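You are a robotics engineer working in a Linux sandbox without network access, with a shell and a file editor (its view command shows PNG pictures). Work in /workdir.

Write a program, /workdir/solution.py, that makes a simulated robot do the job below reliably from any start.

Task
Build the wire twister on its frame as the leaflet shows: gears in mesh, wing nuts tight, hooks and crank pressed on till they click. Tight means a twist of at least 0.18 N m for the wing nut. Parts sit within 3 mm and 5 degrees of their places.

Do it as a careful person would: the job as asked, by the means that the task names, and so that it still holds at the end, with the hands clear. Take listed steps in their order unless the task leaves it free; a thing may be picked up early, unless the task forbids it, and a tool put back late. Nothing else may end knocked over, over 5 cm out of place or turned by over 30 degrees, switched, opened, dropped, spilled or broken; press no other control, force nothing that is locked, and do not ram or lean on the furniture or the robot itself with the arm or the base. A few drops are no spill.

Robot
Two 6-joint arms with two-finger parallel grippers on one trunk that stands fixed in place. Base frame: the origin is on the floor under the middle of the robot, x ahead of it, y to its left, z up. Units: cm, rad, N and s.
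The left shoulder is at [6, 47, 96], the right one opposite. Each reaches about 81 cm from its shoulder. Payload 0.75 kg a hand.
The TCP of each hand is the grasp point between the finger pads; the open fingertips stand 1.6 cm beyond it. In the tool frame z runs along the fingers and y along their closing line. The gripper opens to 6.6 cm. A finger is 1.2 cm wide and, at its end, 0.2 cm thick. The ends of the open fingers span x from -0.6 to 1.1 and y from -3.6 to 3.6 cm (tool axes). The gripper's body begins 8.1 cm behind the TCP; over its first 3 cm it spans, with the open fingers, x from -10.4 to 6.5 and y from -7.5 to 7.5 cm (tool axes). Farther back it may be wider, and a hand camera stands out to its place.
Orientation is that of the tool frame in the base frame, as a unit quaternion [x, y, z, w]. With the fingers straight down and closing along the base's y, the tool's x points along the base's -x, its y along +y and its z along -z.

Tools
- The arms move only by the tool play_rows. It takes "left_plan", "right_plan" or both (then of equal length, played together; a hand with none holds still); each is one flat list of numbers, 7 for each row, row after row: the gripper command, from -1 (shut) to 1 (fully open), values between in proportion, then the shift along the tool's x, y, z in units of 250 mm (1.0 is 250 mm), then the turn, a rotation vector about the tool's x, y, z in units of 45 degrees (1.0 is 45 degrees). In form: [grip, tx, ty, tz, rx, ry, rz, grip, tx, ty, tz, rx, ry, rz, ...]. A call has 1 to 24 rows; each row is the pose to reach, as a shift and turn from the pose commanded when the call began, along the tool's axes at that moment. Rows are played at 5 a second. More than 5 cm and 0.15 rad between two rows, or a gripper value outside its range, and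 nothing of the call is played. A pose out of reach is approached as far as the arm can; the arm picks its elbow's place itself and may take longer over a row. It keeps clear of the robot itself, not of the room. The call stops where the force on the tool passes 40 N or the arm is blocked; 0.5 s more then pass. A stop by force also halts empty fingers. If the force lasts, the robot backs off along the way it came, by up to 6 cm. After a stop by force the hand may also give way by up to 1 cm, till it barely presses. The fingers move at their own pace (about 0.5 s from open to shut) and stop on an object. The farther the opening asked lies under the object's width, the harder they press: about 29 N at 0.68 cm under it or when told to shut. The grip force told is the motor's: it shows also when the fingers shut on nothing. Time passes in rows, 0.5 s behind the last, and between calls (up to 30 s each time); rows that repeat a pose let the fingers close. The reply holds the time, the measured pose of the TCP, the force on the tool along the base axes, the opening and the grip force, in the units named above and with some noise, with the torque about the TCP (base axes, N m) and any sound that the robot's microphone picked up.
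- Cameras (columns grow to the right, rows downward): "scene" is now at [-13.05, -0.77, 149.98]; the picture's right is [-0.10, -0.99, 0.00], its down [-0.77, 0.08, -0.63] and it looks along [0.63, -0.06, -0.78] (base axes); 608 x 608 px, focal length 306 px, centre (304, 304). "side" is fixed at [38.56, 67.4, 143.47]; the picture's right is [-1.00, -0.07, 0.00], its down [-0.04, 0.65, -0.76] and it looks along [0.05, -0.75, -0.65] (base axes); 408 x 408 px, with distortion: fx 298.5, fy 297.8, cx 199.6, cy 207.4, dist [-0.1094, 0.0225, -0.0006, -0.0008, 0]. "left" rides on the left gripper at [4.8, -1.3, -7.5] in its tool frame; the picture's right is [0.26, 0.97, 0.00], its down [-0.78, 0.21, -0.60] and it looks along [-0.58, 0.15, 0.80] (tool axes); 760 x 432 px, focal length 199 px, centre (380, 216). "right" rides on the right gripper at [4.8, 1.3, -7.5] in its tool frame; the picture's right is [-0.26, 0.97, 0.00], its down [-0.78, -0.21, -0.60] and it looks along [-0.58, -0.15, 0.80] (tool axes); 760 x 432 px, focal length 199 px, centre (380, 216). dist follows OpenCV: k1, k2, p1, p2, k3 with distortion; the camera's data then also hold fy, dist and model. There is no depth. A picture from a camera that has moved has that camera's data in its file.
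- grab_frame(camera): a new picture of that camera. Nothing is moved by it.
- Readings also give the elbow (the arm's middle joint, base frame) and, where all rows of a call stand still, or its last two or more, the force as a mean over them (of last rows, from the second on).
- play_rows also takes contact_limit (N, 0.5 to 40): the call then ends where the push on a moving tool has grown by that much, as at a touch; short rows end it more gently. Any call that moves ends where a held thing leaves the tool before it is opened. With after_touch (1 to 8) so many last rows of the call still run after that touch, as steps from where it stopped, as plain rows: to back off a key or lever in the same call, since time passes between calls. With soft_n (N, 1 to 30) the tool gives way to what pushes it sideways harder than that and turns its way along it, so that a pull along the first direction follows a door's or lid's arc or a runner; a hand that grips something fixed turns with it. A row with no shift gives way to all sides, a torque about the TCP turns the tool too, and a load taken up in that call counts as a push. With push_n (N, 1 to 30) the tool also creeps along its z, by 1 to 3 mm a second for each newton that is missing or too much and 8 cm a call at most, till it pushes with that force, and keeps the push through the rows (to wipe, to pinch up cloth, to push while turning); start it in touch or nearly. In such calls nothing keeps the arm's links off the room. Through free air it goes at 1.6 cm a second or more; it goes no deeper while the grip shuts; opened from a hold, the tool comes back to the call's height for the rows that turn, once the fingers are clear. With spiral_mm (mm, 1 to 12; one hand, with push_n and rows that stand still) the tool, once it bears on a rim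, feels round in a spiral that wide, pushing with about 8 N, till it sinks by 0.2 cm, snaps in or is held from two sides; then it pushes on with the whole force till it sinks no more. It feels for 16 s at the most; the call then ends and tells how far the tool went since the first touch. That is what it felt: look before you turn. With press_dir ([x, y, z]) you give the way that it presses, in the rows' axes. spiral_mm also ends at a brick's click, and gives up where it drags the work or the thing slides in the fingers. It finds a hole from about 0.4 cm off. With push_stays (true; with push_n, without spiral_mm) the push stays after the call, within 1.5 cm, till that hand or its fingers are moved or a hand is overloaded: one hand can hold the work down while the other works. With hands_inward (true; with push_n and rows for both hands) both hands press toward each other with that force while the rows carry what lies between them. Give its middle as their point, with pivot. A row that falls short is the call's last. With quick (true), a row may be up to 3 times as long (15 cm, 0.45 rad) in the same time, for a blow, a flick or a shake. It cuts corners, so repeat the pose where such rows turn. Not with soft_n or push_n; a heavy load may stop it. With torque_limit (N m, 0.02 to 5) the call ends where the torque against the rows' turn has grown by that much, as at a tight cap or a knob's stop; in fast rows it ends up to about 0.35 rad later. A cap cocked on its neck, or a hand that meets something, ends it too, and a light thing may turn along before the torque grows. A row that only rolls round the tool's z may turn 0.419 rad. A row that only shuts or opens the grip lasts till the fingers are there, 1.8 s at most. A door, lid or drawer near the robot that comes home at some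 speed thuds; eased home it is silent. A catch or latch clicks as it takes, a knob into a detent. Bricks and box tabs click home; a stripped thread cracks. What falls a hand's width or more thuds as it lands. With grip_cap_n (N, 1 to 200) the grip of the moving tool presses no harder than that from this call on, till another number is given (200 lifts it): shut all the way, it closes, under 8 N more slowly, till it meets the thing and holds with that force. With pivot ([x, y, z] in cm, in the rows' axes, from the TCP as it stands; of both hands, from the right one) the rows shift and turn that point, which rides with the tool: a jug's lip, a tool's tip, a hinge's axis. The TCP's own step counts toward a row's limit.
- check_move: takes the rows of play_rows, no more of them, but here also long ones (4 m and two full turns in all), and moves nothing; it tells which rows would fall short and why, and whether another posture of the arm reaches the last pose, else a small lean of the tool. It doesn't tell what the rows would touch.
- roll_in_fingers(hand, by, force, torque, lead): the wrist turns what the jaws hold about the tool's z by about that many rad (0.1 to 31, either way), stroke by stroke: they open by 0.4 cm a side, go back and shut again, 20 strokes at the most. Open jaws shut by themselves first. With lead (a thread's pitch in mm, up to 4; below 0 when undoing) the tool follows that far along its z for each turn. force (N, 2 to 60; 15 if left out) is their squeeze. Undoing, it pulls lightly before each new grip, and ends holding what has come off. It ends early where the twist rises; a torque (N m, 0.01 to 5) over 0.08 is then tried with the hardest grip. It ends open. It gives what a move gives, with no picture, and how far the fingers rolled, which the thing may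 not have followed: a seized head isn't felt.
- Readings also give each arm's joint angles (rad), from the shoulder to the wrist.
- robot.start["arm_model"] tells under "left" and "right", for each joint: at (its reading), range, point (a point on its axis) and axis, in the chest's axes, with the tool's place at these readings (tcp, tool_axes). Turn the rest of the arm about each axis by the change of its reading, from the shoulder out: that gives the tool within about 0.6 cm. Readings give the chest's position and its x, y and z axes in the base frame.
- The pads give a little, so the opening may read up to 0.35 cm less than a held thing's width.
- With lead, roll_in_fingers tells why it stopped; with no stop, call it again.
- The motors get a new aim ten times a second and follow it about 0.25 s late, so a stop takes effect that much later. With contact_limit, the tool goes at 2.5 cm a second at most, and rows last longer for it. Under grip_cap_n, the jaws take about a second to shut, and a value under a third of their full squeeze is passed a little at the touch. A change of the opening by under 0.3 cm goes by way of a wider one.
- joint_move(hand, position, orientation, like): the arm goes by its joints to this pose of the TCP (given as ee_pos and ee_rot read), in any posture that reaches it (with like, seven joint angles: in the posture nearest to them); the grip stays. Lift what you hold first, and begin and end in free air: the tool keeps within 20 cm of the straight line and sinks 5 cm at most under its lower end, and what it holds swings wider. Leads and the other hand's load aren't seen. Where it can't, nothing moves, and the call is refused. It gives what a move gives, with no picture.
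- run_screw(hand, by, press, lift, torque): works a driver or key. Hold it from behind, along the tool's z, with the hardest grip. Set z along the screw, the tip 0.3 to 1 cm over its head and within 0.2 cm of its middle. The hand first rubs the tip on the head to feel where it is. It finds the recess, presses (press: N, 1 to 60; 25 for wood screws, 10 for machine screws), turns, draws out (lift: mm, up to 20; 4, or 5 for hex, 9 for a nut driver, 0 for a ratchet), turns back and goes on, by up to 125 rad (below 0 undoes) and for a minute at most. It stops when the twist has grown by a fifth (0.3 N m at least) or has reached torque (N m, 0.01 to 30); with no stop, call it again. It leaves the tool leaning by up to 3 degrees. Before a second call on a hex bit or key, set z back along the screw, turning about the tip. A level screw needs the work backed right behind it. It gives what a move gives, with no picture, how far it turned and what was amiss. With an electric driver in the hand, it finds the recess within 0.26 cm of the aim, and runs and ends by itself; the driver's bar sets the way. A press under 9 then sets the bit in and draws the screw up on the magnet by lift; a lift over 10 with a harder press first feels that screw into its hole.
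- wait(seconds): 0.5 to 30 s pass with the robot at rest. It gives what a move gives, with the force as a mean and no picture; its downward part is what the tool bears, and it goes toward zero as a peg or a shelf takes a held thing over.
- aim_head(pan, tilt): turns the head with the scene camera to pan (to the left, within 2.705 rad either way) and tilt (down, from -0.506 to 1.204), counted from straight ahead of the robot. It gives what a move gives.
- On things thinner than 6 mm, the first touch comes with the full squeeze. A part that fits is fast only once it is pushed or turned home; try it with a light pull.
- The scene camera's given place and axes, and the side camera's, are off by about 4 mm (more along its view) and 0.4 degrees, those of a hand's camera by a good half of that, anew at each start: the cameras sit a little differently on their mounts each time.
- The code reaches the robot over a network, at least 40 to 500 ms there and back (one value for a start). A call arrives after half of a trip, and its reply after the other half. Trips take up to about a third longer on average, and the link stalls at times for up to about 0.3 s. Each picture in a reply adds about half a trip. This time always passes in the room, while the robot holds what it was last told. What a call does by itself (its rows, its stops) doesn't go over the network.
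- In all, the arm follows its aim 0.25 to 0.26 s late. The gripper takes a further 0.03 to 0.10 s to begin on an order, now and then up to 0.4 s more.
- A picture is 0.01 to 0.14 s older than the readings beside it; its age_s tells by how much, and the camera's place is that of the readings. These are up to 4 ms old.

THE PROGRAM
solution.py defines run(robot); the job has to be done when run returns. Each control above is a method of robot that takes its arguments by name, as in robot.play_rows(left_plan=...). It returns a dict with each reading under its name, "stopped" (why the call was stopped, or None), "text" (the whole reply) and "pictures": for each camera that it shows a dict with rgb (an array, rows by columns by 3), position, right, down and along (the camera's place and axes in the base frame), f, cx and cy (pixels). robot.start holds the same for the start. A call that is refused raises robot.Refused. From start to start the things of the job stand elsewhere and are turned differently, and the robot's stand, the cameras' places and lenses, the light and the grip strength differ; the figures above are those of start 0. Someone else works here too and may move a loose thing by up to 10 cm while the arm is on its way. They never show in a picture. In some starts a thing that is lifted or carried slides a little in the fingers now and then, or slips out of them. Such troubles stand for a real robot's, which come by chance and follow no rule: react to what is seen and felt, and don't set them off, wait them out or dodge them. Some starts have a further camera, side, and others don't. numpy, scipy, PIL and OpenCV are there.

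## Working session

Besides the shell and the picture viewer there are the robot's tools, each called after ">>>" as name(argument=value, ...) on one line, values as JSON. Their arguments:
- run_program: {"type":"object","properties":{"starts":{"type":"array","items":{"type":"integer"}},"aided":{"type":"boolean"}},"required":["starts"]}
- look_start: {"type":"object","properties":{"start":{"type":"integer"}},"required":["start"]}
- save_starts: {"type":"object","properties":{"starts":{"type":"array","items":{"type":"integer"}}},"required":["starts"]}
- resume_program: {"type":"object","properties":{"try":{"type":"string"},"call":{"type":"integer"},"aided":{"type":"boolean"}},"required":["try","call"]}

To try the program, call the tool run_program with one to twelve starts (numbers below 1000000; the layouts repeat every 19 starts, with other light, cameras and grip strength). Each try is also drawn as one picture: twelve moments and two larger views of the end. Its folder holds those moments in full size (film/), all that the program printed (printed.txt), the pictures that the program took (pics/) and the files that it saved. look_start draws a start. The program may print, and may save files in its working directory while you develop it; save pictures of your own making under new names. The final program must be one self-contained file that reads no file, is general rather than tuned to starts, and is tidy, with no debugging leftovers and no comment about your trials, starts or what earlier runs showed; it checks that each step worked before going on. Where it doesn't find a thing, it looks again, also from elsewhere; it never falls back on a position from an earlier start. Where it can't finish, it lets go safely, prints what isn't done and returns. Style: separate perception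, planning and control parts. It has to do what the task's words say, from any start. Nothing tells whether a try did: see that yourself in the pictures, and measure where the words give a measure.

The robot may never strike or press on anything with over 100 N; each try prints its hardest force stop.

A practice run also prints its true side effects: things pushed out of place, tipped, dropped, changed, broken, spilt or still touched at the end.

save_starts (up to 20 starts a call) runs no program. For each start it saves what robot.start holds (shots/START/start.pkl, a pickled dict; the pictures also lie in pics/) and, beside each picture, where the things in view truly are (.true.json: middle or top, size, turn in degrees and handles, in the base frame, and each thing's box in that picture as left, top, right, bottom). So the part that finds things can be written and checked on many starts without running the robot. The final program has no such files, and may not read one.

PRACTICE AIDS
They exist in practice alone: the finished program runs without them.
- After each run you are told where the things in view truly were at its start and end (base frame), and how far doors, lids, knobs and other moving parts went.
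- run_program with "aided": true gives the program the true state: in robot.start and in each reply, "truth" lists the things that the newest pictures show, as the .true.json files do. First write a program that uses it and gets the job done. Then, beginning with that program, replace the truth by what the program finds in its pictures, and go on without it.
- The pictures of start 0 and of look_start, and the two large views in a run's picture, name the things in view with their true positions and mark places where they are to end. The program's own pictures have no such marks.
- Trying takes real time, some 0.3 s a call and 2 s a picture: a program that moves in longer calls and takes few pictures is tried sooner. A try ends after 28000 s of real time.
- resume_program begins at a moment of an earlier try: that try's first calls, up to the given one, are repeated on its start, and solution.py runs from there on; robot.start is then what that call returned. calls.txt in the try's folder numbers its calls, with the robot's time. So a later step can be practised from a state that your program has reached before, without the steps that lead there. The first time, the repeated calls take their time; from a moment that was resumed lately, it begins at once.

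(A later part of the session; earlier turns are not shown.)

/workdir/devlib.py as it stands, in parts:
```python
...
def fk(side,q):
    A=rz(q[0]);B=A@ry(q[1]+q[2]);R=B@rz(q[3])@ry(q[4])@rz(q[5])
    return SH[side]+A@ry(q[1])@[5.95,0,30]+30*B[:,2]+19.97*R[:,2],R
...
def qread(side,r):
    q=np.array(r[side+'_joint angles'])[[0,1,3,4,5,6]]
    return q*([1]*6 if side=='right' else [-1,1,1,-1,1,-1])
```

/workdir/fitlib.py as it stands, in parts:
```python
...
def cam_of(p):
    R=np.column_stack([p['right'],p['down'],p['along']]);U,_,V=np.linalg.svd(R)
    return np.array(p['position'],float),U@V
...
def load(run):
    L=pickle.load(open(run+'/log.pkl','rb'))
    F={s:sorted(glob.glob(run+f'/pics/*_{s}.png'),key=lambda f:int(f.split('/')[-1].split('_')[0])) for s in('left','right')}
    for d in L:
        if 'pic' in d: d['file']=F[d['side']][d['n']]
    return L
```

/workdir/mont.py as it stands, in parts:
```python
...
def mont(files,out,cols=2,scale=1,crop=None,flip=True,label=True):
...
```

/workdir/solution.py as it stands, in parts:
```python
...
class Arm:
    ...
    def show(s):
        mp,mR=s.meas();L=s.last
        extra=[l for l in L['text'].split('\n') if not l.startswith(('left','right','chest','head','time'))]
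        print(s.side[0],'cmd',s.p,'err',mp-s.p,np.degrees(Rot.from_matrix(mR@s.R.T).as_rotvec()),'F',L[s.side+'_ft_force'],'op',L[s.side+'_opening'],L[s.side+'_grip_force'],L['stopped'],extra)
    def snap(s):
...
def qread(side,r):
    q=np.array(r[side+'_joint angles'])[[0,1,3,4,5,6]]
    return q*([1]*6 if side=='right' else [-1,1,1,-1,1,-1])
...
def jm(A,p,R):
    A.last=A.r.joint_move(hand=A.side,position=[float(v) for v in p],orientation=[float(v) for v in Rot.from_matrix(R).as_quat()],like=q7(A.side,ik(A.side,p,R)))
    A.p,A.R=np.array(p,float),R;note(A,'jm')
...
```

```bash
cd /workdir
python3 - <<'E'
import pickle,numpy as np
from fitlib import *
for s in range(19):
    S=pickle.load(open(f'shots/{s}/start.pkl','rb'));o=[]
    for side in('left','right'):
        p=S['pictures'][side];c,R=cam_of(p);T=Rot.from_quat(S[side+'_ee_rot']).as_matrix()
        o+=[p['f'],p['rgb'].shape[:2],'dist' in p,(T.T@(c-S[side+'_ee_pos'])).round(2),(T.T@R[:,2]).round(2)]
    p=S['pictures']['scene']
    if s<6 or s>16: print(s,*o,p['f'],p['rgb'].shape[:2],'dist' in p)
    else: print(s,o[0],o[2],o[5],o[7],p['f'],'dist' in p,end=' | ')
E
python3 -c "
from mont import *
import glob
fs=[sorted(glob.glob(f'runs/011_start{s}/pics/*_scene.png'))[-1] for s in (0,3,4,8,11,13)]
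mont(fs,'v/a.png',3,crop=(80,200,500,400),scale=1.25)"
```

```text
0 198.8 (432, 760) False [ 4.72 -1.37 -7.45] [-0.58  0.15  0.8 ] 198.8 (432, 760) False [ 4.74  1.27 -7.49] [-0.58 -0.15  0.8 ] 306.1 (608, 608) False
1 198.8 (432, 760) False [ 4.74 -1.36 -7.47] [-0.58  0.15  0.8 ] 198.8 (432, 760) False [ 4.72  1.28 -7.46] [-0.58 -0.15  0.8 ] 246.8 (608, 608) False
2 198.8 (432, 760) False [ 4.65 -1.34 -7.46] [-0.58  0.15  0.8 ] 198.8 (432, 760) False [ 4.71  1.34 -7.45] [-0.58 -0.16  0.8 ] 283.7 (608, 608) False
3 198.8 (432, 760) False [ 4.81 -1.16 -7.46] [-0.58  0.15  0.8 ] 198.8 (432, 760) False [ 4.82  1.22 -7.45] [-0.58 -0.15  0.8 ] 241.3 (608, 608) False
4 198.8 (432, 760) False [ 4.87 -1.3  -7.45] [-0.58  0.15  0.8 ] 198.8 (432, 760) False [ 4.74  1.19 -7.5 ] [-0.58 -0.15  0.8 ] 298.0 (608, 608) False
5 198.8 (432, 760) False [ 4.91 -1.27 -7.44] [-0.58  0.16  0.8 ] 198.8 (432, 760) False [ 4.75  1.19 -7.46] [-0.58 -0.15  0.8 ] 280.8 (608, 608) False
6 198.8 False 198.8 False 278.9 False | 7 198.8 False 198.8 False 235.2 False | 8 198.8 False 198.8 False 315.5 False | 9 198.8 False 198.8 False 261.3 False | 10 198.8 False 198.8 False 315.6 False | 11 198.8 False 198.8 False 304.0 False | 12 198.8 False 198.8 False 308.3 False | 13 198.8 False 198.8 False 298.7 False | 14 198.8 False 198.8 False 229.6 False | 15 198.8 False 198.8 False 246.1 False | 16 198.8 False 198.8 False 266.4 False | 17 198.8 (432, 760) False [ 4.74 -1.17 -7.44] [-0.58  0.15  0.8 ] 198.8 (432, 760) False [ 4.81  1.3  -7.43] [-0.58 -0.15  0.8 ] 257.2 (608, 608) False
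18 198.8 (432, 760) False [ 4.7  -1.41 -7.46] [-0.58  0.16  0.8 ] 198.8 (432, 760) False [ 4.72  1.31 -7.45] [-0.58 -0.15  0.8 ] 290.4 (608, 608) False
```

View /workdir/v/a.png

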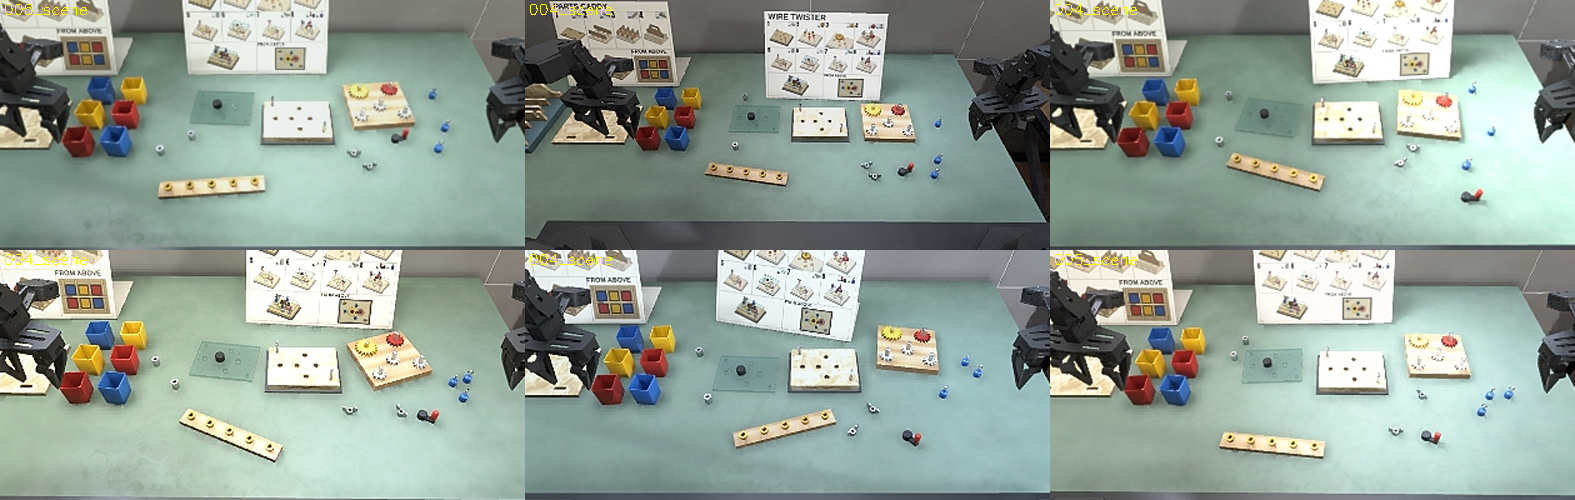

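```bash
cd /workdir; python3 - <<'E'
from fitlib import *
for s in (0,3,4):
  L=pickle.load(open(f'runs/011_start{s}/log.pkl','rb'))
  for side in('left','right'):
    M=[];N=[]
    for d in L:
        if 'pic' in d and d['side']==side:
            c,R=cam_of(d['pic']);T=Rot.from_quat(d[side+'_ee_rot']).as_matrix()
            M.append(np.r_[T.T@(c-d[side+'_ee_pos'])*10,T.T@R[:,2]*100]);p,T2=fk(side,qread(side,d));N.append(np.r_[T2.T@(c-p)*10,(p-d[side+'_ee_pos'])*10])
    print(s,side,np.mean(M,0),np.std(M,0),'| fk',np.mean(N,0),np.std(N,0))
E
```

```text
0 left [ 47.   -13.1  -74.47 -57.67  15.34  80.25] [0.18 0.38 0.26 0.08 0.08 0.06] | fk [ 47.09 -13.15 -74.1   -0.09   0.11   0.34] [0.41 0.42 0.47 0.26 0.2  0.32]
0 right [ 47.38  12.59 -74.54 -57.75 -15.18  80.21] [0.13 0.21 0.14 0.06 0.1  0.04] | fk [ 47.39  12.87 -74.35   0.03  -0.26   0.13] [0.24 0.3  0.37 0.26 0.23 0.42]
3 left [ 48.84 -12.32 -74.95 -57.66  15.27  80.26] [0.17 0.53 0.36 0.06 0.07 0.04] | fk [ 48.74 -12.45 -74.85  -0.04   0.24  -0.02] [0.25 0.58 0.41 0.28 0.19 0.39]
3 right [ 48.24  12.62 -74.87 -57.72 -15.36  80.2 ] [0.16 0.25 0.19 0.07 0.1  0.05] | fk [ 48.27  12.59 -74.75  -0.16  -0.04   0.09] [0.34 0.35 0.24 0.19 0.3  0.43]
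4 left [ 48.03 -13.36 -75.   -57.6   15.37  80.29] [0.41 0.18 0.41 0.1  0.09 0.07] | fk [ 47.98 -13.38 -74.94  -0.11   0.07  -0.03] [0.5  0.48 0.58 0.34 0.37 0.44]
4 right [ 47.75  12.24 -74.83 -57.7  -15.18  80.25] [0.21 0.21 0.17 0.07 0.05 0.05] | fk [ 47.8   12.3  -74.61  -0.04  -0.08   0.2 ] [0.34 0.26 0.3  0.26 0.33 0.29]
```

```bash
mkdir -p /workdir/src; cd /workdir/src; cat > a_geometry.py <<'E'
"""Builds the wire twister of the leaflet on its frame.

The program has five parts: geometry (poses, arm kinematics, shapes of the kit), perception,
planning, control and the job itself. Units are cm, rad, N and s. A pose is a 4 x 4 matrix.
"""
import itertools
from dataclasses import dataclass, field

import cv2
import numpy as np
from scipy.spatial.transform import Rotation

# ======================================================================================
# Geometry: poses
# ======================================================================================

DEG = np.pi / 180
UP = np.array([0.0, 0.0, 1.0])


class Setback(Exception):
    """A step did not work out."""


def pose(position=(0, 0, 0), rotation=None):
    result = np.eye(4)
    result[:3, 3] = position
    if rotation is not None:
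        result[:3, :3] = rotation
    return result


def turn(vector):
    return cv2.Rodrigues(np.array(vector, float))[0]


def turn_vector(rotation):
    return Rotation.from_matrix(rotation[:3, :3]).as_rotvec()


def about_z(angle):
    c, s = np.cos(angle), np.sin(angle)
    return np.array([[c, -s, 0], [s, c, 0], [0, 0, 1]])


def about_y(angle):
    c, s = np.cos(angle), np.sin(angle)
    return np.array([[c, 0, s], [0, 1, 0], [-s, 0, c]])


def inverse(frame):
    return pose(-frame[:3, :3].T @ frame[:3, 3], frame[:3, :3].T)


def apply(frame, points):
    return np.asarray(points, float) @ frame[:3, :3].T + frame[:3, 3]


def shifted(frame, shift):
    return pose(frame[:3, 3] + shift, frame[:3, :3])


def raised(frame, height):
    return shifted(frame, height * UP)


def nudged(frame, change):
    """The pose shifted by change[:3] and turned about its origin by change[3:], in outer axes."""
    return pose(frame[:3, 3] + change[:3], turn(change[3:6]) @ frame[:3, :3])


def difference(goal, start):
    """The change that nudges start into goal."""
    return np.r_[goal[:3, 3] - start[:3, 3], turn_vector(goal[:3, :3] @ start[:3, :3].T)]


def yaw_of(frame):
    return np.arctan2(frame[1, 0] - frame[0, 1], frame[0, 0] + frame[1, 1])


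def lean_of(frame):
    return np.arccos(np.clip(frame[2, 2], -1, 1))


def spacing(a, b):
    """Level distance between two poses."""
    return np.linalg.norm(a[:2, 3] - b[:2, 3])


def wrap(angle, period=2 * np.pi):
    return (angle + period / 2) % period - period / 2


def unit(vectors):
    return vectors / np.maximum(np.linalg.norm(vectors, axis=-1, keepdims=True), 1e-9)


def ramp(value, low, high):
    return np.clip((value - low) / (high - low), 0, 1)


def ring(radius, height, count, centre=(0, 0)):
    angles = np.arange(count) * 2 * np.pi / count
    return np.c_[centre[0] + radius * np.cos(angles), centre[1] + radius * np.sin(angles),
                 np.full(count, height)]


# ======================================================================================
# Geometry: the arms
# ======================================================================================

SHOULDERS = {"left": np.array([6.0, 47.0, 96.0]), "right": np.array([6.0, -47.0, 96.0])}
JOINT_SIGNS = {"left": np.array([-1, 1, 1, -1, 1, -1]), "right": np.ones(6)}
UPPER_ARM = np.array([5.95, 0.0, 30.0])
FOREARM = 30.0
HAND_LENGTH = 19.97
FINGERS_DOWN = np.diag([-1.0, 1.0, -1.0])
FULL_OPENING = 6.6


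def links(joints):
    """Elbow, wrist and TCP (from the shoulder), the joint axes and the tool's rotation."""
    base = about_z(joints[0])
    forearm = base @ about_y(joints[1] + joints[2])
    rolled = forearm @ about_z(joints[3])
    hand = rolled @ about_y(joints[4])
    elbow = base @ about_y(joints[1]) @ UPPER_ARM
    wrist = elbow + FOREARM * forearm[:, 2]
    points = np.array([elbow, wrist, wrist + HAND_LENGTH * hand[:, 2]])
    axes = np.array([UP, base[:, 1], base[:, 1], forearm[:, 2], rolled[:, 1], hand[:, 2]])
    return points, axes, hand @ about_z(joints[5])


def forward(side, joints):
    points, _, rotation = links(joints)
    return pose(SHOULDERS[side] + points[2], rotation)


def jacobian(joints):
    """Shift and turn of the tool (rows) for a turn of each joint (columns)."""
    (elbow, wrist, tcp), axes, _ = links(joints)
    pivots = np.array([0 * UP, 0 * UP, elbow, wrist, wrist, wrist])
    return np.c_[np.cross(axes, tcp - pivots), axes].T


def solve_joints(side, tool):
    """Joint angles of the elbow-up posture; out of reach, the elbow is straight."""
    wrist = tool[:3, 3] - HAND_LENGTH * tool[:3, 2] - SHOULDERS[side]
    upper, offset = np.linalg.norm(UPPER_ARM), np.arctan2(UPPER_ARM[0], UPPER_ARM[2])
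    bend = np.arccos(np.clip((wrist @ wrist - upper ** 2 - FOREARM ** 2) / (2 * upper * FOREARM), -1, 1))
    base = np.arctan2(wrist[1], wrist[0])
    shoulder = (np.arctan2(np.hypot(*wrist[:2]), wrist[2]) - offset
                - np.arctan2(FOREARM * np.sin(bend), upper + FOREARM * np.cos(bend)))
    rest = (about_z(base) @ about_y(shoulder + bend + offset)).T @ tool[:3, :3]
    return np.array([base, shoulder, bend + offset, np.arctan2(rest[1, 2], rest[0, 2]),
                     np.arccos(np.clip(rest[2, 2], -1, 1)), np.arctan2(rest[2, 1], -rest[2, 0])])


def gravity_levers(joints):
    """For each joint the lever (m) with which the weight beyond it turns it."""
    (elbow, wrist, tcp), axes, _ = links(joints)
    beyond = np.array([0 * UP, (elbow + wrist) / 4 + tcp / 2, 0.4 * wrist + 0.6 * tcp - elbow,
                       tcp - wrist, tcp - wrist, 0 * UP])
    return (axes[:, 1] * beyond[:, 0] - axes[:, 0] * beyond[:, 1]) / 100


def hand_rotation(azimuth, tilt):
    """Fingers down, closing level, their tips swung out toward the azimuth by the tilt."""
    return about_z(azimuth) @ about_y(-tilt) @ FINGERS_DOWN


def bearing(side, point):
    return np.arctan2(point[1] - SHOULDERS[side][1], point[0] - SHOULDERS[side][0])


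E
cat > b_shapes.py <<'E'
# ======================================================================================
# Geometry: shapes, as far as their edges show in a picture
# ======================================================================================

class Lathe:
    """An upright solid of revolution; its profile lists (radius, height) from the bottom up."""

    def __init__(self, profile, centre=(0, 0), rims=None, step=0.22):
        self.radii, self.heights = np.array(profile, float).T
        self.centre, self.step = np.array(centre, float), step
        self.rims = profile if rims is None else rims

    def edges(self):
        return [circle_edge(radius, height, self.centre, self.step) for radius, height in self.rims]

    def silhouette(self, eye):
        away = eye[:2] - self.centre
        distance, azimuth = np.linalg.norm(away), np.arctan2(away[1], away[0])
        found = []
        for r0, r1, z0, z1 in zip(self.radii, self.radii[1:], self.heights, self.heights[1:]):
            if z1 - z0 < self.step:
                continue
            cosine = (r0 + (r1 - r0) / (z1 - z0) * (eye[2] - z0)) / max(distance, 1e-6)
            if abs(cosine) < 1:
                for angle in azimuth + np.arccos(cosine) * np.array([-1, 1]):
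                    out = np.array([np.cos(angle), np.sin(angle)])
                    found.append(line_edge(np.r_[self.centre + r0 * out, z0],
                                           np.r_[self.centre + r1 * out, z1], self.step))
        return found

    def contains(self, points):
        radius = np.interp(points[..., 2], self.heights, self.radii, left=0, right=0)
        between = (points[..., 2] > self.heights[0] + 0.02) & (points[..., 2] < self.heights[-1] - 0.02)
        return between & (np.linalg.norm(points[..., :2] - self.centre, axis=-1) < radius - 0.02)

    def hull(self):
        return np.vstack([ring(r, z, 12, self.centre) for r, z in zip(self.radii, self.heights)])


class Prism:
    """A polygon drawn out between two heights, in axes that may be turned against the shape's."""
    GRID = 0.02

    def __init__(self, polygon, bottom, top, axes=np.eye(3), step=0.22, faces=(0, 1), corners=True):
        self.polygon, self.levels = np.array(polygon, float), (bottom, top)
        self.axes, self.step, self.faces, self.corners = axes, step, faces, corners
        self.origin = self.polygon.min(0) - 3 * self.GRID
        cells = np.round((self.polygon - self.origin) / self.GRID).astype(np.int32)
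        mask = cv2.fillPoly(np.zeros(cells.max(0)[::-1] + 4, np.uint8), [cells], 1)
        self.mask = cv2.erode(mask, np.ones((3, 3))).astype(bool)

    def edges(self):
        found = []
        for a, b in zip(self.polygon, np.roll(self.polygon, -1, 0)):
            found += [line_edge(np.r_[a, self.levels[face]], np.r_[b, self.levels[face]], self.step)
                      for face in self.faces]
            if self.corners:
                found.append(line_edge(np.r_[a, self.levels[0]], np.r_[a, self.levels[1]], self.step))
        return [(points @ self.axes.T, tangents @ self.axes.T) for points, tangents in found]

    def silhouette(self, eye):
        return []

    def contains(self, points):
        local = points @ self.axes
        cells = np.clip(np.round((local[..., :2] - self.origin) / self.GRID).astype(int),
                        0, np.array(self.mask.shape[::-1]) - 1)
        return (self.mask[cells[..., 1], cells[..., 0]]
                & (local[..., 2] > self.levels[0] + 0.02) & (local[..., 2] < self.levels[1] - 0.02))

    def hull(self):
        return np.vstack([np.c_[self.polygon, np.full(len(self.polygon), z)] for z in self.levels]) @ self.axes.T


def circle_edge(radius, height, centre=(0, 0), step=0.22):
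    points = ring(radius, height, max(10, int(2 * np.pi * radius / step)), centre)
    return points, unit(np.cross(UP, points - np.r_[centre, height]))


def line_edge(start, end, step=0.22):
    start, end = np.array(start, float), np.array(end, float)
    count = max(1, round(np.linalg.norm(end - start) / step))
    return (start + np.outer((np.arange(count) + 0.5) / count, end - start),
            np.tile(unit(end - start), (count, 1)))


def rectangle(x0, x1, y0, y1):
    return [(x0, y0), (x1, y0), (x1, y1), (x0, y1)]


class Shape:
    """Solids, further edges on them (marks) and spots of known colour (paint)."""
    SIGHT_STEPS = np.geomspace(0.08, 6, 22)

    def __init__(self, name, solids, marks=(), paint=None, period=0.0):
        self.name, self.solids, self.paint = name, solids, paint or {}
        self.period = period  # the turn after which it looks the same; 0 for a round thing
        self.edges = [edge for solid in solids for edge in solid.edges()] + list(marks)

    def contains(self, points):
        inside = np.zeros(points.shape[:-1], bool)
        for solid in self.solids:
            inside |= solid.contains(points)
        return inside

    def in_sight(self, points, eye):
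        rays = points[:, None] + unit(eye - points)[:, None] * self.SIGHT_STEPS[:, None]
        return ~self.contains(rays).any(1)

    def contour(self, eye):
        """Points and tangents of the edges that are seen from the eye, all in the shape's axes."""
        edges = self.edges + [edge for solid in self.solids for edge in solid.silhouette(eye)]
        points, tangents = (np.vstack(column) for column in zip(*edges))
        seen = self.in_sight(points, eye)
        seen &= np.abs(np.sum(tangents * unit(eye - points), axis=1)) < 0.97
        return points[seen], tangents[seen]


E
cat > d_vision.py <<'E'
# ======================================================================================
# Perception: pictures, and shapes fitted to their edges
# ======================================================================================

def camera_pose(picture):
    left, _, right = np.linalg.svd(np.column_stack([picture["right"], picture["down"], picture["along"]]))
    return pose(picture["position"], left @ right)


class View:
    """A picture, the pose of its camera, and which of its pixels show the room."""

    def __init__(self, picture, camera):
        self.camera = camera
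        self.focal, self.centre = picture["f"], np.array([picture["cx"], picture["cy"]])
        self.image = cv2.GaussianBlur(np.asarray(picture["rgb"], np.float32), (0, 0), 0.6)
        self.free = np.zeros(self.image.shape[:2], np.float32)
        self.free[3:-3, 3:-3] = 1
        self._gradients, self._colours = {}, None

    def pixels(self, local):
        """Pixels of points that are given in the camera's axes."""
        return self.focal * local[..., :2] / np.maximum(local[..., 2:], 0.3) + self.centre

    def project(self, points):
        return self.pixels(apply(inverse(self.camera), points))

    def normals(self, points, tangents):
        """Pixels and unit normals of edge points that are given in the camera's axes."""
        pixels = self.pixels(points)
        along = unit(self.pixels(points + 0.01 * tangents) - pixels)
        return pixels, along[..., ::-1] * [1, -1]

    @staticmethod
    def sample(image, pixels):
        flat = np.clip(pixels.reshape(-1, 2) - 0.5, -9, 9999).astype(np.float32)
        grid = np.resize(flat, (len(flat) // 1024 + 1, 1024, 2))
        values = cv2.remap(image, grid, None, cv2.INTER_LINEAR, borderMode=cv2.BORDER_REPLICATE)
        return values.reshape(-1, *image.shape[2:])[:len(flat)].reshape(pixels.shape[:-1] + image.shape[2:])

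    def shows(self, pixels):
        return self.sample(self.free, pixels) > 0.9

    def hide(self, hulls, margin=2):
        """Blanks out convex bodies, given by their corners in the camera's axes."""
        for hull in hulls:
            outline = cv2.convexHull(np.clip(self.pixels(hull), -5000, 5000).round().astype(np.int32))
            cv2.fillConvexPoly(self.free, outline, 0)
            cv2.polylines(self.free, [outline], True, 0, 2 * margin)

    def edge_evidence(self, pixels, normals, blur=0.0):
        """From -1 to 1: whether edges with these normals pass through these pixels."""
        if blur not in self._gradients:
            dx, dy = (cv2.Sobel(self.image, -1, *order, scale=1 / 8) for order in ((1, 0), (0, 1)))
            tensor = np.dstack([(dx * dx - dy * dy).sum(2), 2 * (dx * dy).sum(2), (dx * dx + dy * dy).sum(2)])
            tensor = cv2.GaussianBlur(tensor, (0, 0), blur) if blur else tensor
            floor = (3 + 0.03 * cv2.blur(self.image.mean(2), (9, 9))) ** 2
            self._gradients[blur] = np.ascontiguousarray(tensor[..., :2] / (tensor[..., 2] + floor)[..., None])
        double = self.sample(self._gradients[blur], pixels)
        nx, ny = normals[..., 0], normals[..., 1]
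        return double[..., 0] * (nx * nx - ny * ny) + double[..., 1] * 2 * nx * ny

    def nearest_edges(self, pixels, normals, reach):
        """Along each normal the best edge within reach (px): its pixel, and a weight from 0 to 1."""
        steps = np.arange(-reach - 1, reach + 1.01, 0.5)
        profile = self.sample(self.image, pixels[:, None] + steps[:, None] * normals[:, None])
        slope = np.linalg.norm(profile[:, 2:] - profile[:, :-2], axis=2)
        before, peak, after = slope[:, :-2], slope[:, 1:-1], slope[:, 2:]
        steps = steps[2:-2]
        merit = np.sqrt(peak) * np.exp(-0.5 * (steps / reach) ** 2) * (peak >= before) * (peak >= after)
        best = np.arange(len(pixels)), merit.argmax(1)
        fraction = (before - after)[best] / np.minimum((before - 2 * peak + after)[best], -1e-6)
        found = pixels + (steps[best[1]] + 0.25 * np.clip(fraction, -1, 1))[:, None] * normals
        weight = (merit[best] > 0) * ramp(self.edge_evidence(found, normals), 0.15, 0.7)
        return found, normals, weight * self.shows(found) * self.shows(pixels)


def seen_contour(shape, placed):
    """The contour of a shape that is placed so in a camera's axes, in those axes."""
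    points, tangents = shape.contour(inverse(placed)[:3, 3])
    return apply(placed, points), tangents @ placed[:3, :3].T


def edge_scores(shape, view, place, shifts, blur=0.0, count=400):
    """How well the shape's edges agree with the picture, for each shift (base axes) of its place."""
    to_camera = inverse(view.camera)
    points, tangents = seen_contour(shape, to_camera @ place)
    stride = len(points) // count + 1
    points, tangents = points[::stride], tangents[::stride]
    pixels, normals = view.normals(points + (shifts @ to_camera[:3, :3].T)[:, None], tangents)
    shown = view.shows(pixels)
    total = np.sum(view.edge_evidence(pixels, normals, blur) * shown, axis=1)
    return total / np.maximum(shown.sum(1), 0.5 * len(points) + 1)


def edge_score(shape, view, place):
    return edge_scores(shape, view, place, np.zeros((1, 3)))[0]


def square_grid(reach, step, axes=np.eye(3)[:2]):
    ticks = np.arange(-int(reach / step), int(reach / step) + 1) * step
    return np.array(list(itertools.product(ticks, repeat=len(axes)))) @ np.array(axes)


def best_place(shape, view, place, shifts, turns=(0,), blur=1.0):
    """The score and pose of the best among these shifts, and these turns about its own z."""
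    best = -1, place
    for angle in turns:
        turned = place @ pose(rotation=about_z(angle))
        scores = edge_scores(shape, view, turned, shifts, blur, 160)
        if scores.max() > best[0]:
            best = scores.max(), shifted(turned, shifts[scores.argmax()])
    return best


def fit_edges(sights, placements, spread, start=None, reaches=(3, 2, 1.5), noise=1.0):
    """Fits parameters so that the edges of shapes fall on the edges in pictures.

    sights lists (shape, view); placements(parameters) gives each one's pose in its camera's axes.
    Each parameter is expected within its spread of zero.
    """
    spread = np.array(spread, float)
    values = np.zeros(len(spread)) if start is None else np.array(start, float)
    for reach in reaches:
        matches = []
        for (shape, view), placed in zip(sights, placements(values)):
            points, tangents = shape.contour(inverse(placed)[:3, 3])
            pixels, normals = view.normals(apply(placed, points), tangents @ placed[:3, :3].T)
            matches.append((view, points) + view.nearest_edges(pixels, normals, reach))

        def misses(trial):
            return np.concatenate([np.sum((view.pixels(apply(placed, points)) - found) * normals, axis=1)
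                                   for (view, points, found, normals, _), placed in zip(matches, placements(trial))])

        weights = np.concatenate([match[4] for match in matches]) / noise ** 2
        miss = misses(values)
        slopes = np.column_stack([(misses(values + step) - miss) / 1e-3 for step in np.diag(spread * 1e-3)])
        change = np.zeros(len(spread))
        for tolerance in reach * np.array([0.8, 0.5, 0.3, 0.25, 0.25]):
            weighted = slopes.T * (weights / (1 + ((miss + slopes @ change) / tolerance) ** 2))
            change = np.linalg.solve(weighted @ slopes + np.eye(len(spread)), -weighted @ miss - values / spread)
        values = values + change * spread
    return values


def fit_place(shape, views, place, spread, reaches=(3, 2, 1.5)):
    """The pose near the given one that suits the pictures; spread is for shift and turn."""
    def placements(change):
        return [inverse(view.camera) @ nudged(place, change) for view in views]
    return nudged(place, fit_edges([(shape, view) for view in views], placements, spread, reaches=reaches))


E
cat > c_kit.py <<'E'
# ======================================================================================
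# Geometry: the kit and the fingers
# ======================================================================================

TABLE_HEIGHT = 74.0
BOARD_HEIGHT = 2.4

# The frame's origin is on top of its board, over the middle hole; x points away from the robot.
HOLES = {"middle": (0, 0), "left": (0, 4.26), "far": (3.689, -2.13), "near": (-3.689, -2.13),
         "crank": (0, -4.86)}
STUDS = {"far": (4.8, 5.5), "near": (-4.8, -8.5)}
STUD_HEIGHT = 4.0

FRAME = Shape("frame",
              [Prism(rectangle(-6.6, 6.6, -10.29, 7.29), -2.0, 0, step=0.6, faces=(1,), corners=False)],
              [circle_edge(0.72, 0, centre) for centre in HOLES.values()], period=2 * np.pi)


E
cat > e_calib.py <<'E'
# ======================================================================================
# Perception: where the hand and its camera truly are
# ======================================================================================

class ArmModel:
    """Turns an arm's readings into true poses. Its errors are found from pictures of the frame."""
    # Joint zeros, yield of three joints under weight, shift and turn of the camera, shift of the base.
    SPREAD = np.r_[[0.01] * 3, [0.05] * 3, 0.01, 0.02, 0.05, [0.3] * 3, [0.005] * 3, [0.15] * 3]

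    def __init__(self, side):
        self.side = side
        self.errors = np.zeros(len(self.SPREAD))
        self.mounts = []

    def correction(self, joints, errors=None):
        """The motion that takes the tool from where it is read to where it is."""
        errors = self.errors if errors is None else errors
        true = joints + errors[:6]
        true[[1, 2, 4]] += errors[6:9] * gravity_levers(joints)[[1, 2, 4]]
        return shifted(forward(self.side, true), errors[15:18]) @ inverse(forward(self.side, joints))

    def mount_error(self, errors=None):
        return nudged(np.eye(4), (self.errors if errors is None else errors)[9:15])

    def mount(self, errors=None):
        """The camera's pose in the tool's axes."""
        first = self.mounts[0]
        mean = nudged(first, np.median([difference(mount, first) for mount in self.mounts], axis=0))
        return mean @ self.mount_error(errors)

    def camera(self, joints, given, errors=None):
        return self.correction(joints, errors) @ given @ self.mount_error(errors)

    def joints_for(self, tool):
        """The joint readings at which the tool truly has this pose."""
        joints = solve_joints(self.side, tool)
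        for _ in range(3):
            joints = solve_joints(self.side, inverse(self.correction(joints)) @ tool)
        return joints


E
cd ..; cat > build.sh <<'E'
#!/bin/bash
# ./build.sh [dev files...]: concatenates src/*.py (+ extras) into solution.py; lib.py is always the plain one
cd /workdir; cat src/[a-z]_*.py > lib.py; cat lib.py "$@" > solution.py
E
chmod +x build.sh; cat src/[a-z]_*.py > lib.py
cat > off.py <<'E'
"""offline helpers"""
import sys,pickle,glob,time;sys.path.insert(0,'/workdir')
from lib import *
from mont import mont,zoom
np.set_printoptions(precision=2,suppress=True,linewidth=200)
def old_log(run):
    L=pickle.load(open(f'/workdir/runs/{run}/log.pkl','rb'))
    F={s:sorted(glob.glob(f'/workdir/runs/{run}/pics/*_{s}.png'),key=lambda f:int(f.split('/')[-1].split('_')[0])) for s in('left','right')}
    out=[]
    for d in L:
        if 'pic' in d:
            s=d['side'];d['file']=F[s][d['n']];d['pic']['rgb']=cv2.imread(d['file'])[...,::-1]
            d['q']=np.array(d[s+'_joint angles'])[[0,1,3,4,5,6]]*JOINT_SIGNS[s]
            d['read']=pose(d[s+'_ee_pos'],Rotation.from_quat(d[s+'_ee_rot']).as_matrix());d['given']=camera_pose(d['pic']);d['op']=d[s+'_opening'];out.append(d)
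        elif 'scene' in d: out.append(d)
    return out
def draw(view,items,half=40,s=4,centre=None,rgb=None,gamma=1,text=None,flip=True):
    """items: (shape,place in world)"""
    im=np.clip(view.image if rgb is None else rgb,0,255).astype('u1')[...,::-1]
    C=[view.normals(*seen_contour(sh,inverse(view.camera)@pl)) for sh,pl in items]
    hx,hy=(half,half) if np.isscalar(half) else half
    c=np.clip((C[0][0].mean(0) if centre is None else np.array(centre)),0,im.shape[1::-1]).round().astype(int)
    o=c-[hx,hy];P=400
    im=cv2.copyMakeBorder(im,P,P,P,P,0)[o[1]+P:o[1]+P+2*hy,o[0]+P:o[0]+P+2*hx]
    im=cv2.resize((255*(im/255.)**gamma).astype('u1'),None,fx=s,fy=s,interpolation=cv2.INTER_CUBIC)
    for uv,n in C:
        for p,ok in zip(uv,view.shows(uv)):
            cv2.circle(im,tuple(int(v) for v in np.clip((p-o)*s-.5,-99,9999).round()),1,(255,0,255) if ok else (255,255,0),-1)
    if flip and view.image.shape[1]==760: im=im[::-1,::-1].copy()
    if text: cv2.putText(im,text,(2,12),0,.42,(0,255,255),1)
    return im
def show(ims,cols,out='/workdir/v/a.png'): mont(ims,out,cols,flip=False)
E
cat > /tmp/k1.py <<'E'
import sys;sys.path.insert(0,'/workdir')
from off import *
OUT={}
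for st in (0,3,4,8,11,13):
    L=old_log(f'011_start{st}');frame=pose([56.3,-3.6,76.4]);M={s:ArmModel(s) for s in SHOULDERS};V=[]
    t0=time.time();ims=[]
    for d in L:
        if d['tag'] not in('cal','over'):continue
        m=M[d['side']];m.mounts.append(inverse(d['read'])@d['given'])
        if d['tag']!='cal':continue
        v=View(d['pic'],m.camera(d['q'],d['given']));v.free[200:,:]=0;v.free[150:,:310]=0;v.free[130:,440:]=0
        v.free[3:330,345:420]=1
        d['v']=v;V.append(d);mine=[e for e in V if e['side']==d['side']]
        sc,pl=best_place(FRAME,v,frame,square_grid(3.5 if len(mine)<3 else 1.5,.2),np.arange(-6,7,3)*DEG,2.)
        pl=fit_place(FRAME,[v],pl,[1,1,1,.05,.05,.05],(6,4,3,2,2));d['seen']=inverse(v.camera)@pl
        P=np.array([[0,0,0],[5,0,0],[0,5,0],[-5,-5,0.]])
        from scipy.optimize import least_squares
        f=lambda x:np.concatenate([(apply(m.camera(e['q'],e['given'],x)@e['seen'],P)-apply(frame,P)).ravel()/.1 for e in mine]+[x/m.SPREAD])
        m.errors=least_squares(f,m.errors,x_scale=m.SPREAD).x
        d['sc']=sc,edge_score(FRAME,v,pl)
    def pls(x):
        fr=nudged(frame,np.r_[x[36:39],0,0,x[39]]);E=dict(left=x[:18],right=x[18:36])
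        return [inverse(M[e['side']].camera(e['q'],e['given'],E[e['side']]))@fr for e in V]
    x=fit_edges([(FRAME,e['v']) for e in V],pls,np.r_[m.SPREAD,m.SPREAD,1,1,1,.05],np.r_[M['left'].errors,M['right'].errors,0,0,0,0],(3,2,2,1.5),2.)
    M['left'].errors=x[:18];M['right'].errors=x[18:36];frame=nudged(frame,np.r_[x[36:39],0,0,x[39]])
    print(st,'frame',x[36:39],x[39]/DEG,round(time.time()-t0,1))
    for s in M:print('  ',s,M[s].errors[:6]/DEG,M[s].errors[6:9]*1e3,M[s].errors[9:12],M[s].errors[12:15]/DEG,M[s].errors[15:])
    for e in V:e['v'].camera=M[e['side']].camera(e['q'],e['given'])
    print('  ',np.array([e['sc'][1] for e in V]));print('  ',np.array([edge_score(FRAME,e['v'],frame) for e in V]))
    OUT[st]=M,frame
    if st==0: show([draw(e['v'],[(FRAME,frame)],(130,95),2,(380,140)) for e in V[:6]],3)
pickle.dump(OUT,open('/tmp/cal11.pkl','wb'))
E
python3 /tmp/k1.py
```

```text
0 frame [-0.1   0.11 -0.03] 0.08881853700014801 7.5
   left [-0.67  0.22  0.07  2.48  1.04 -1.24] [ 0.7  -3.7   2.86] [-0.22  0.02  0.38] [ 0.16 -0.01 -0.  ] [-0.   -0.09  0.01]
   right [ 0.54  0.27 -0.08 -1.88  0.79 -0.81] [ 2.82  1.94 11.26] [-0.03  0.01 -0.53] [ 0.07 -0.07 -0.06] [ 0.01  0.09 -0.01]
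   [0.96 0.96 0.96 0.94 0.97 0.97 0.96 0.94 0.95 0.95 0.93 0.94 0.9  0.96]
   [0.96 0.96 0.96 0.94 0.96 0.97 0.96 0.94 0.95 0.94 0.93 0.94 0.9  0.96]
3 frame [0.11 0.59 0.12] 0.9006683837865301 6.0
   left [ 1.35 -0.03 -0.14 -2.15  2.35 -0.56] [-0.65 -4.18  6.36] [-0.16  0.13  0.28] [ 0.11 -0.1  -0.07] [0.13 0.04 0.02]
   right [ 1.64  0.12  0.19 -2.19 -2.46 -1.98] [  1.66  -1.05 -19.71] [0.09 0.19 0.05] [-0.13  0.03 -0.02] [-0.13 -0.06 -0.02]
   [0.96 0.96 0.96 0.96 0.98 0.98 0.96 0.94 0.95 0.93 0.95 0.94 0.91 0.96]
   [0.96 0.95 0.95 0.96 0.97 0.98 0.95 0.94 0.94 0.92 0.95 0.95 0.91 0.96]
4 frame [0.24 0.69 0.28] 0.7440123885931018 5.4
   left [ 0.4   0.02 -0.05  0.84  1.57 -3.48] [ -0.19  -3.52 -12.18] [ 0.1  -0.05  0.48] [ 0.06  0.02 -0.04] [ 0.08 -0.02  0.01]
   right [ 1.25 -0.08 -0.01 -0.95 -2.16 -1.96] [ 0.12  2.65 -9.04] [ 0.08  0.17 -0.11] [-0.1  -0.04 -0.06] [-0.08  0.   -0.02]
   [0.96 0.96 0.96 0.95 0.97 0.97 0.96 0.96 0.96 0.96 0.95 0.96 0.95 0.97]
   [0.96 0.96 0.96 0.95 0.96 0.97 0.96 0.96 0.96 0.96 0.94 0.96 0.95 0.97]
8 frame [ 0.85 -0.12  0.08] -0.007001452102178781 4.6
   left [ 0.25  0.05  0.03 -0.52 -2.04  2.02] [ 1.73  5.01 19.19] [-0.14  0.22 -0.15] [ 0.03 -0.1  -0.04] [ 0.07 -0.02  0.02]
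   right [ 1.59  0.19 -0.26 -4.25 -2.    4.41] [ 3.24 -8.02  1.2 ] [0.12 0.16 0.26] [-0.09  0.11  0.13] [-0.09  0.02 -0.02]
   [0.96 0.95 0.96 0.94 0.97 0.97 0.95 0.96 0.96 0.94 0.94 0.95 0.87 0.96]
   [0.96 0.95 0.96 0.94 0.97 0.97 0.95 0.96 0.96 0.94 0.95 0.95 0.87 0.96]
11 frame [-0.22  0.44  0.04] 0.03681914460231947 5.3
   left [-0.47  0.15 -0.08  1.26  1.49 -2.11] [ 0.61 -6.28  1.57] [ 0.01 -0.12  0.21] [-0.02  0.02 -0.01] [-0.04  0.01 -0.02]
   right [-0.62  0.06 -0.12  2.81  0.78 -0.88] [ 2.06 -1.23 -1.89] [0.11 0.14 0.  ] [-0.08  0.01 -0.02] [ 0.04 -0.02  0.02]
   [0.96 0.95 0.95 0.94 0.97 0.97 0.95 0.95 0.95 0.93 0.93 0.94 0.93 0.96]
   [0.96 0.95 0.95 0.93 0.96 0.97 0.95 0.95 0.96 0.94 0.93 0.94 0.92 0.96]
13 frame [0.19 0.17 0.18] 0.25722833976595194 5.3
   left [ 0.64 -0.03 -0.18 -1.41  0.63  1.45] [-0.16 -1.85 19.41] [0.03 0.03 0.41] [-0.01 -0.18 -0.12] [ 0.05 -0.02 -0.01]
   right [ 0.59 -0.09  0.03 -1.17 -0.87  2.26] [0.34 1.33 3.83] [ 0.27 -0.08 -0.03] [-0.08 -0.14 -0.11] [-0.06  0.02  0.01]
   [0.96 0.96 0.95 0.95 0.97 0.98 0.95 0.95 0.96 0.95 0.95 0.95 0.94 0.96]
   [0.96 0.96 0.95 0.95 0.97 0.98 0.95 0.95 0.96 0.95 0.95 0.95 0.94 0.96]
```

View /workdir/v/a.png

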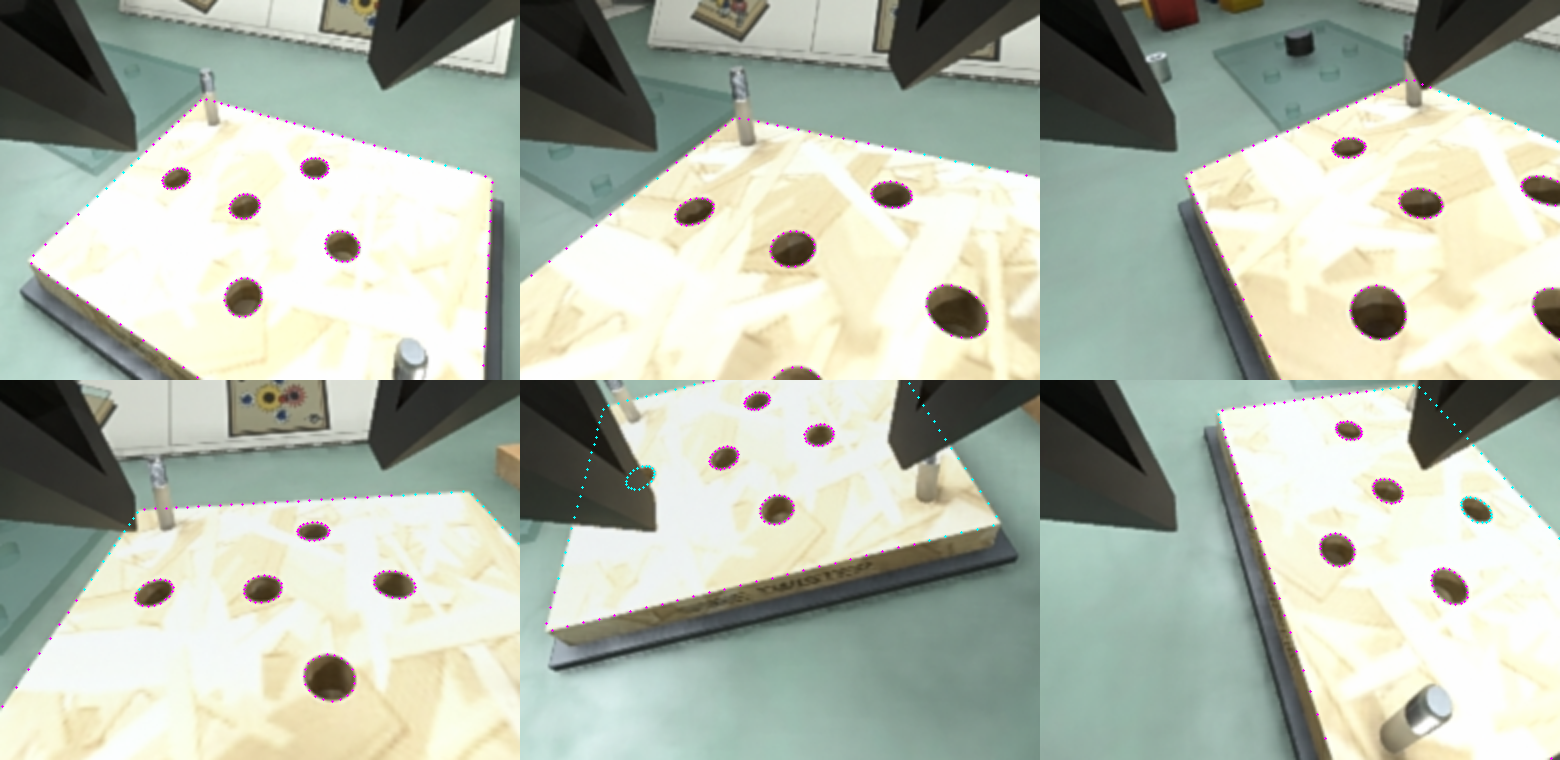

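```bash
cd /workdir; cat >> off.py <<'E'
def start0_views():
    M,frame=pickle.load(open('/tmp/cal11.pkl','rb'))[0];out={}
    for run in('009','010','011'):
        for i,d in enumerate(e for e in old_log(run+'_start0') if 'pic' in e):
            d['v']=View(d['pic'],M[d['side']].camera(d['q'],d['given']));out[int(run),i]=d
    return out,M,frame
def rectify(v,c,w=2,z0=-.5,z1=4.5,s=60,axis=None,top=False,gamma=.8):
    c=np.array(c,float);d=unit(np.r_[(c-v.camera[:3,3])[:2],0]);e=np.cross(d,UP) if axis is None else np.array(axis,float)
    up=np.cross(UP,e) if top else UP
    X,Z=np.meshgrid(np.arange(-w,w,1/s),np.arange(z1,z0,-1/s));uv=v.project(c+X[...,None]*e+Z[...,None]*up).astype('f4')-.5
    im=cv2.remap(v.raw if hasattr(v,'raw') else v.image,uv,None,cv2.INTER_CUBIC);im=(255*(np.clip(im,0,255)/255)**gamma).astype('u1')[...,::-1].copy()
    for x in np.arange(np.ceil(-w*2)/2,w,.5):
        for z in np.arange(np.ceil(z0*2)/2,z1,.5): cv2.circle(im,(int((x+w)*s),int((z1-z)*s)),2 if x%1==0 and z%1==0 else 1,(0,0,255) if x and z else (255,0,255),-1)
    for z in np.arange(np.ceil(z0),z1):cv2.putText(im,'%d'%z,(1,int((z1-z)*s)+4),0,.4,(0,255,255),1)
    return im
E
cat > /tmp/k2.py <<'E'
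import sys;sys.path.insert(0,'/workdir')
from off import *
D,M,frame=start0_views()
for d in D.values():d['v'].raw=d['pic']['rgb'].astype('f4')
J=[((10,3),[47.6,-40.6,74]),((10,7),[49.3,-31.3,74]),((9,28),[42.2,-22.3,74]),((10,21),[51.8,22.5,74]),((9,42),[37.1,5.5,74.6]),((10,9),[57.2,-22.3,75]),((10,19),frame[:3,3]+[-4.8,-8.5,0]),((10,27),frame[:3,3]+[4.8,5.5,0]),((10,26),[62.8,16.9,74]),((10,5),[49.3,-31.3,74])]
show([rectify(D[k]['v'],c,2.4,-1,5,62) for k,c in J],5)
E
python3 /tmp/k2.py
```

```text
(no output)
```

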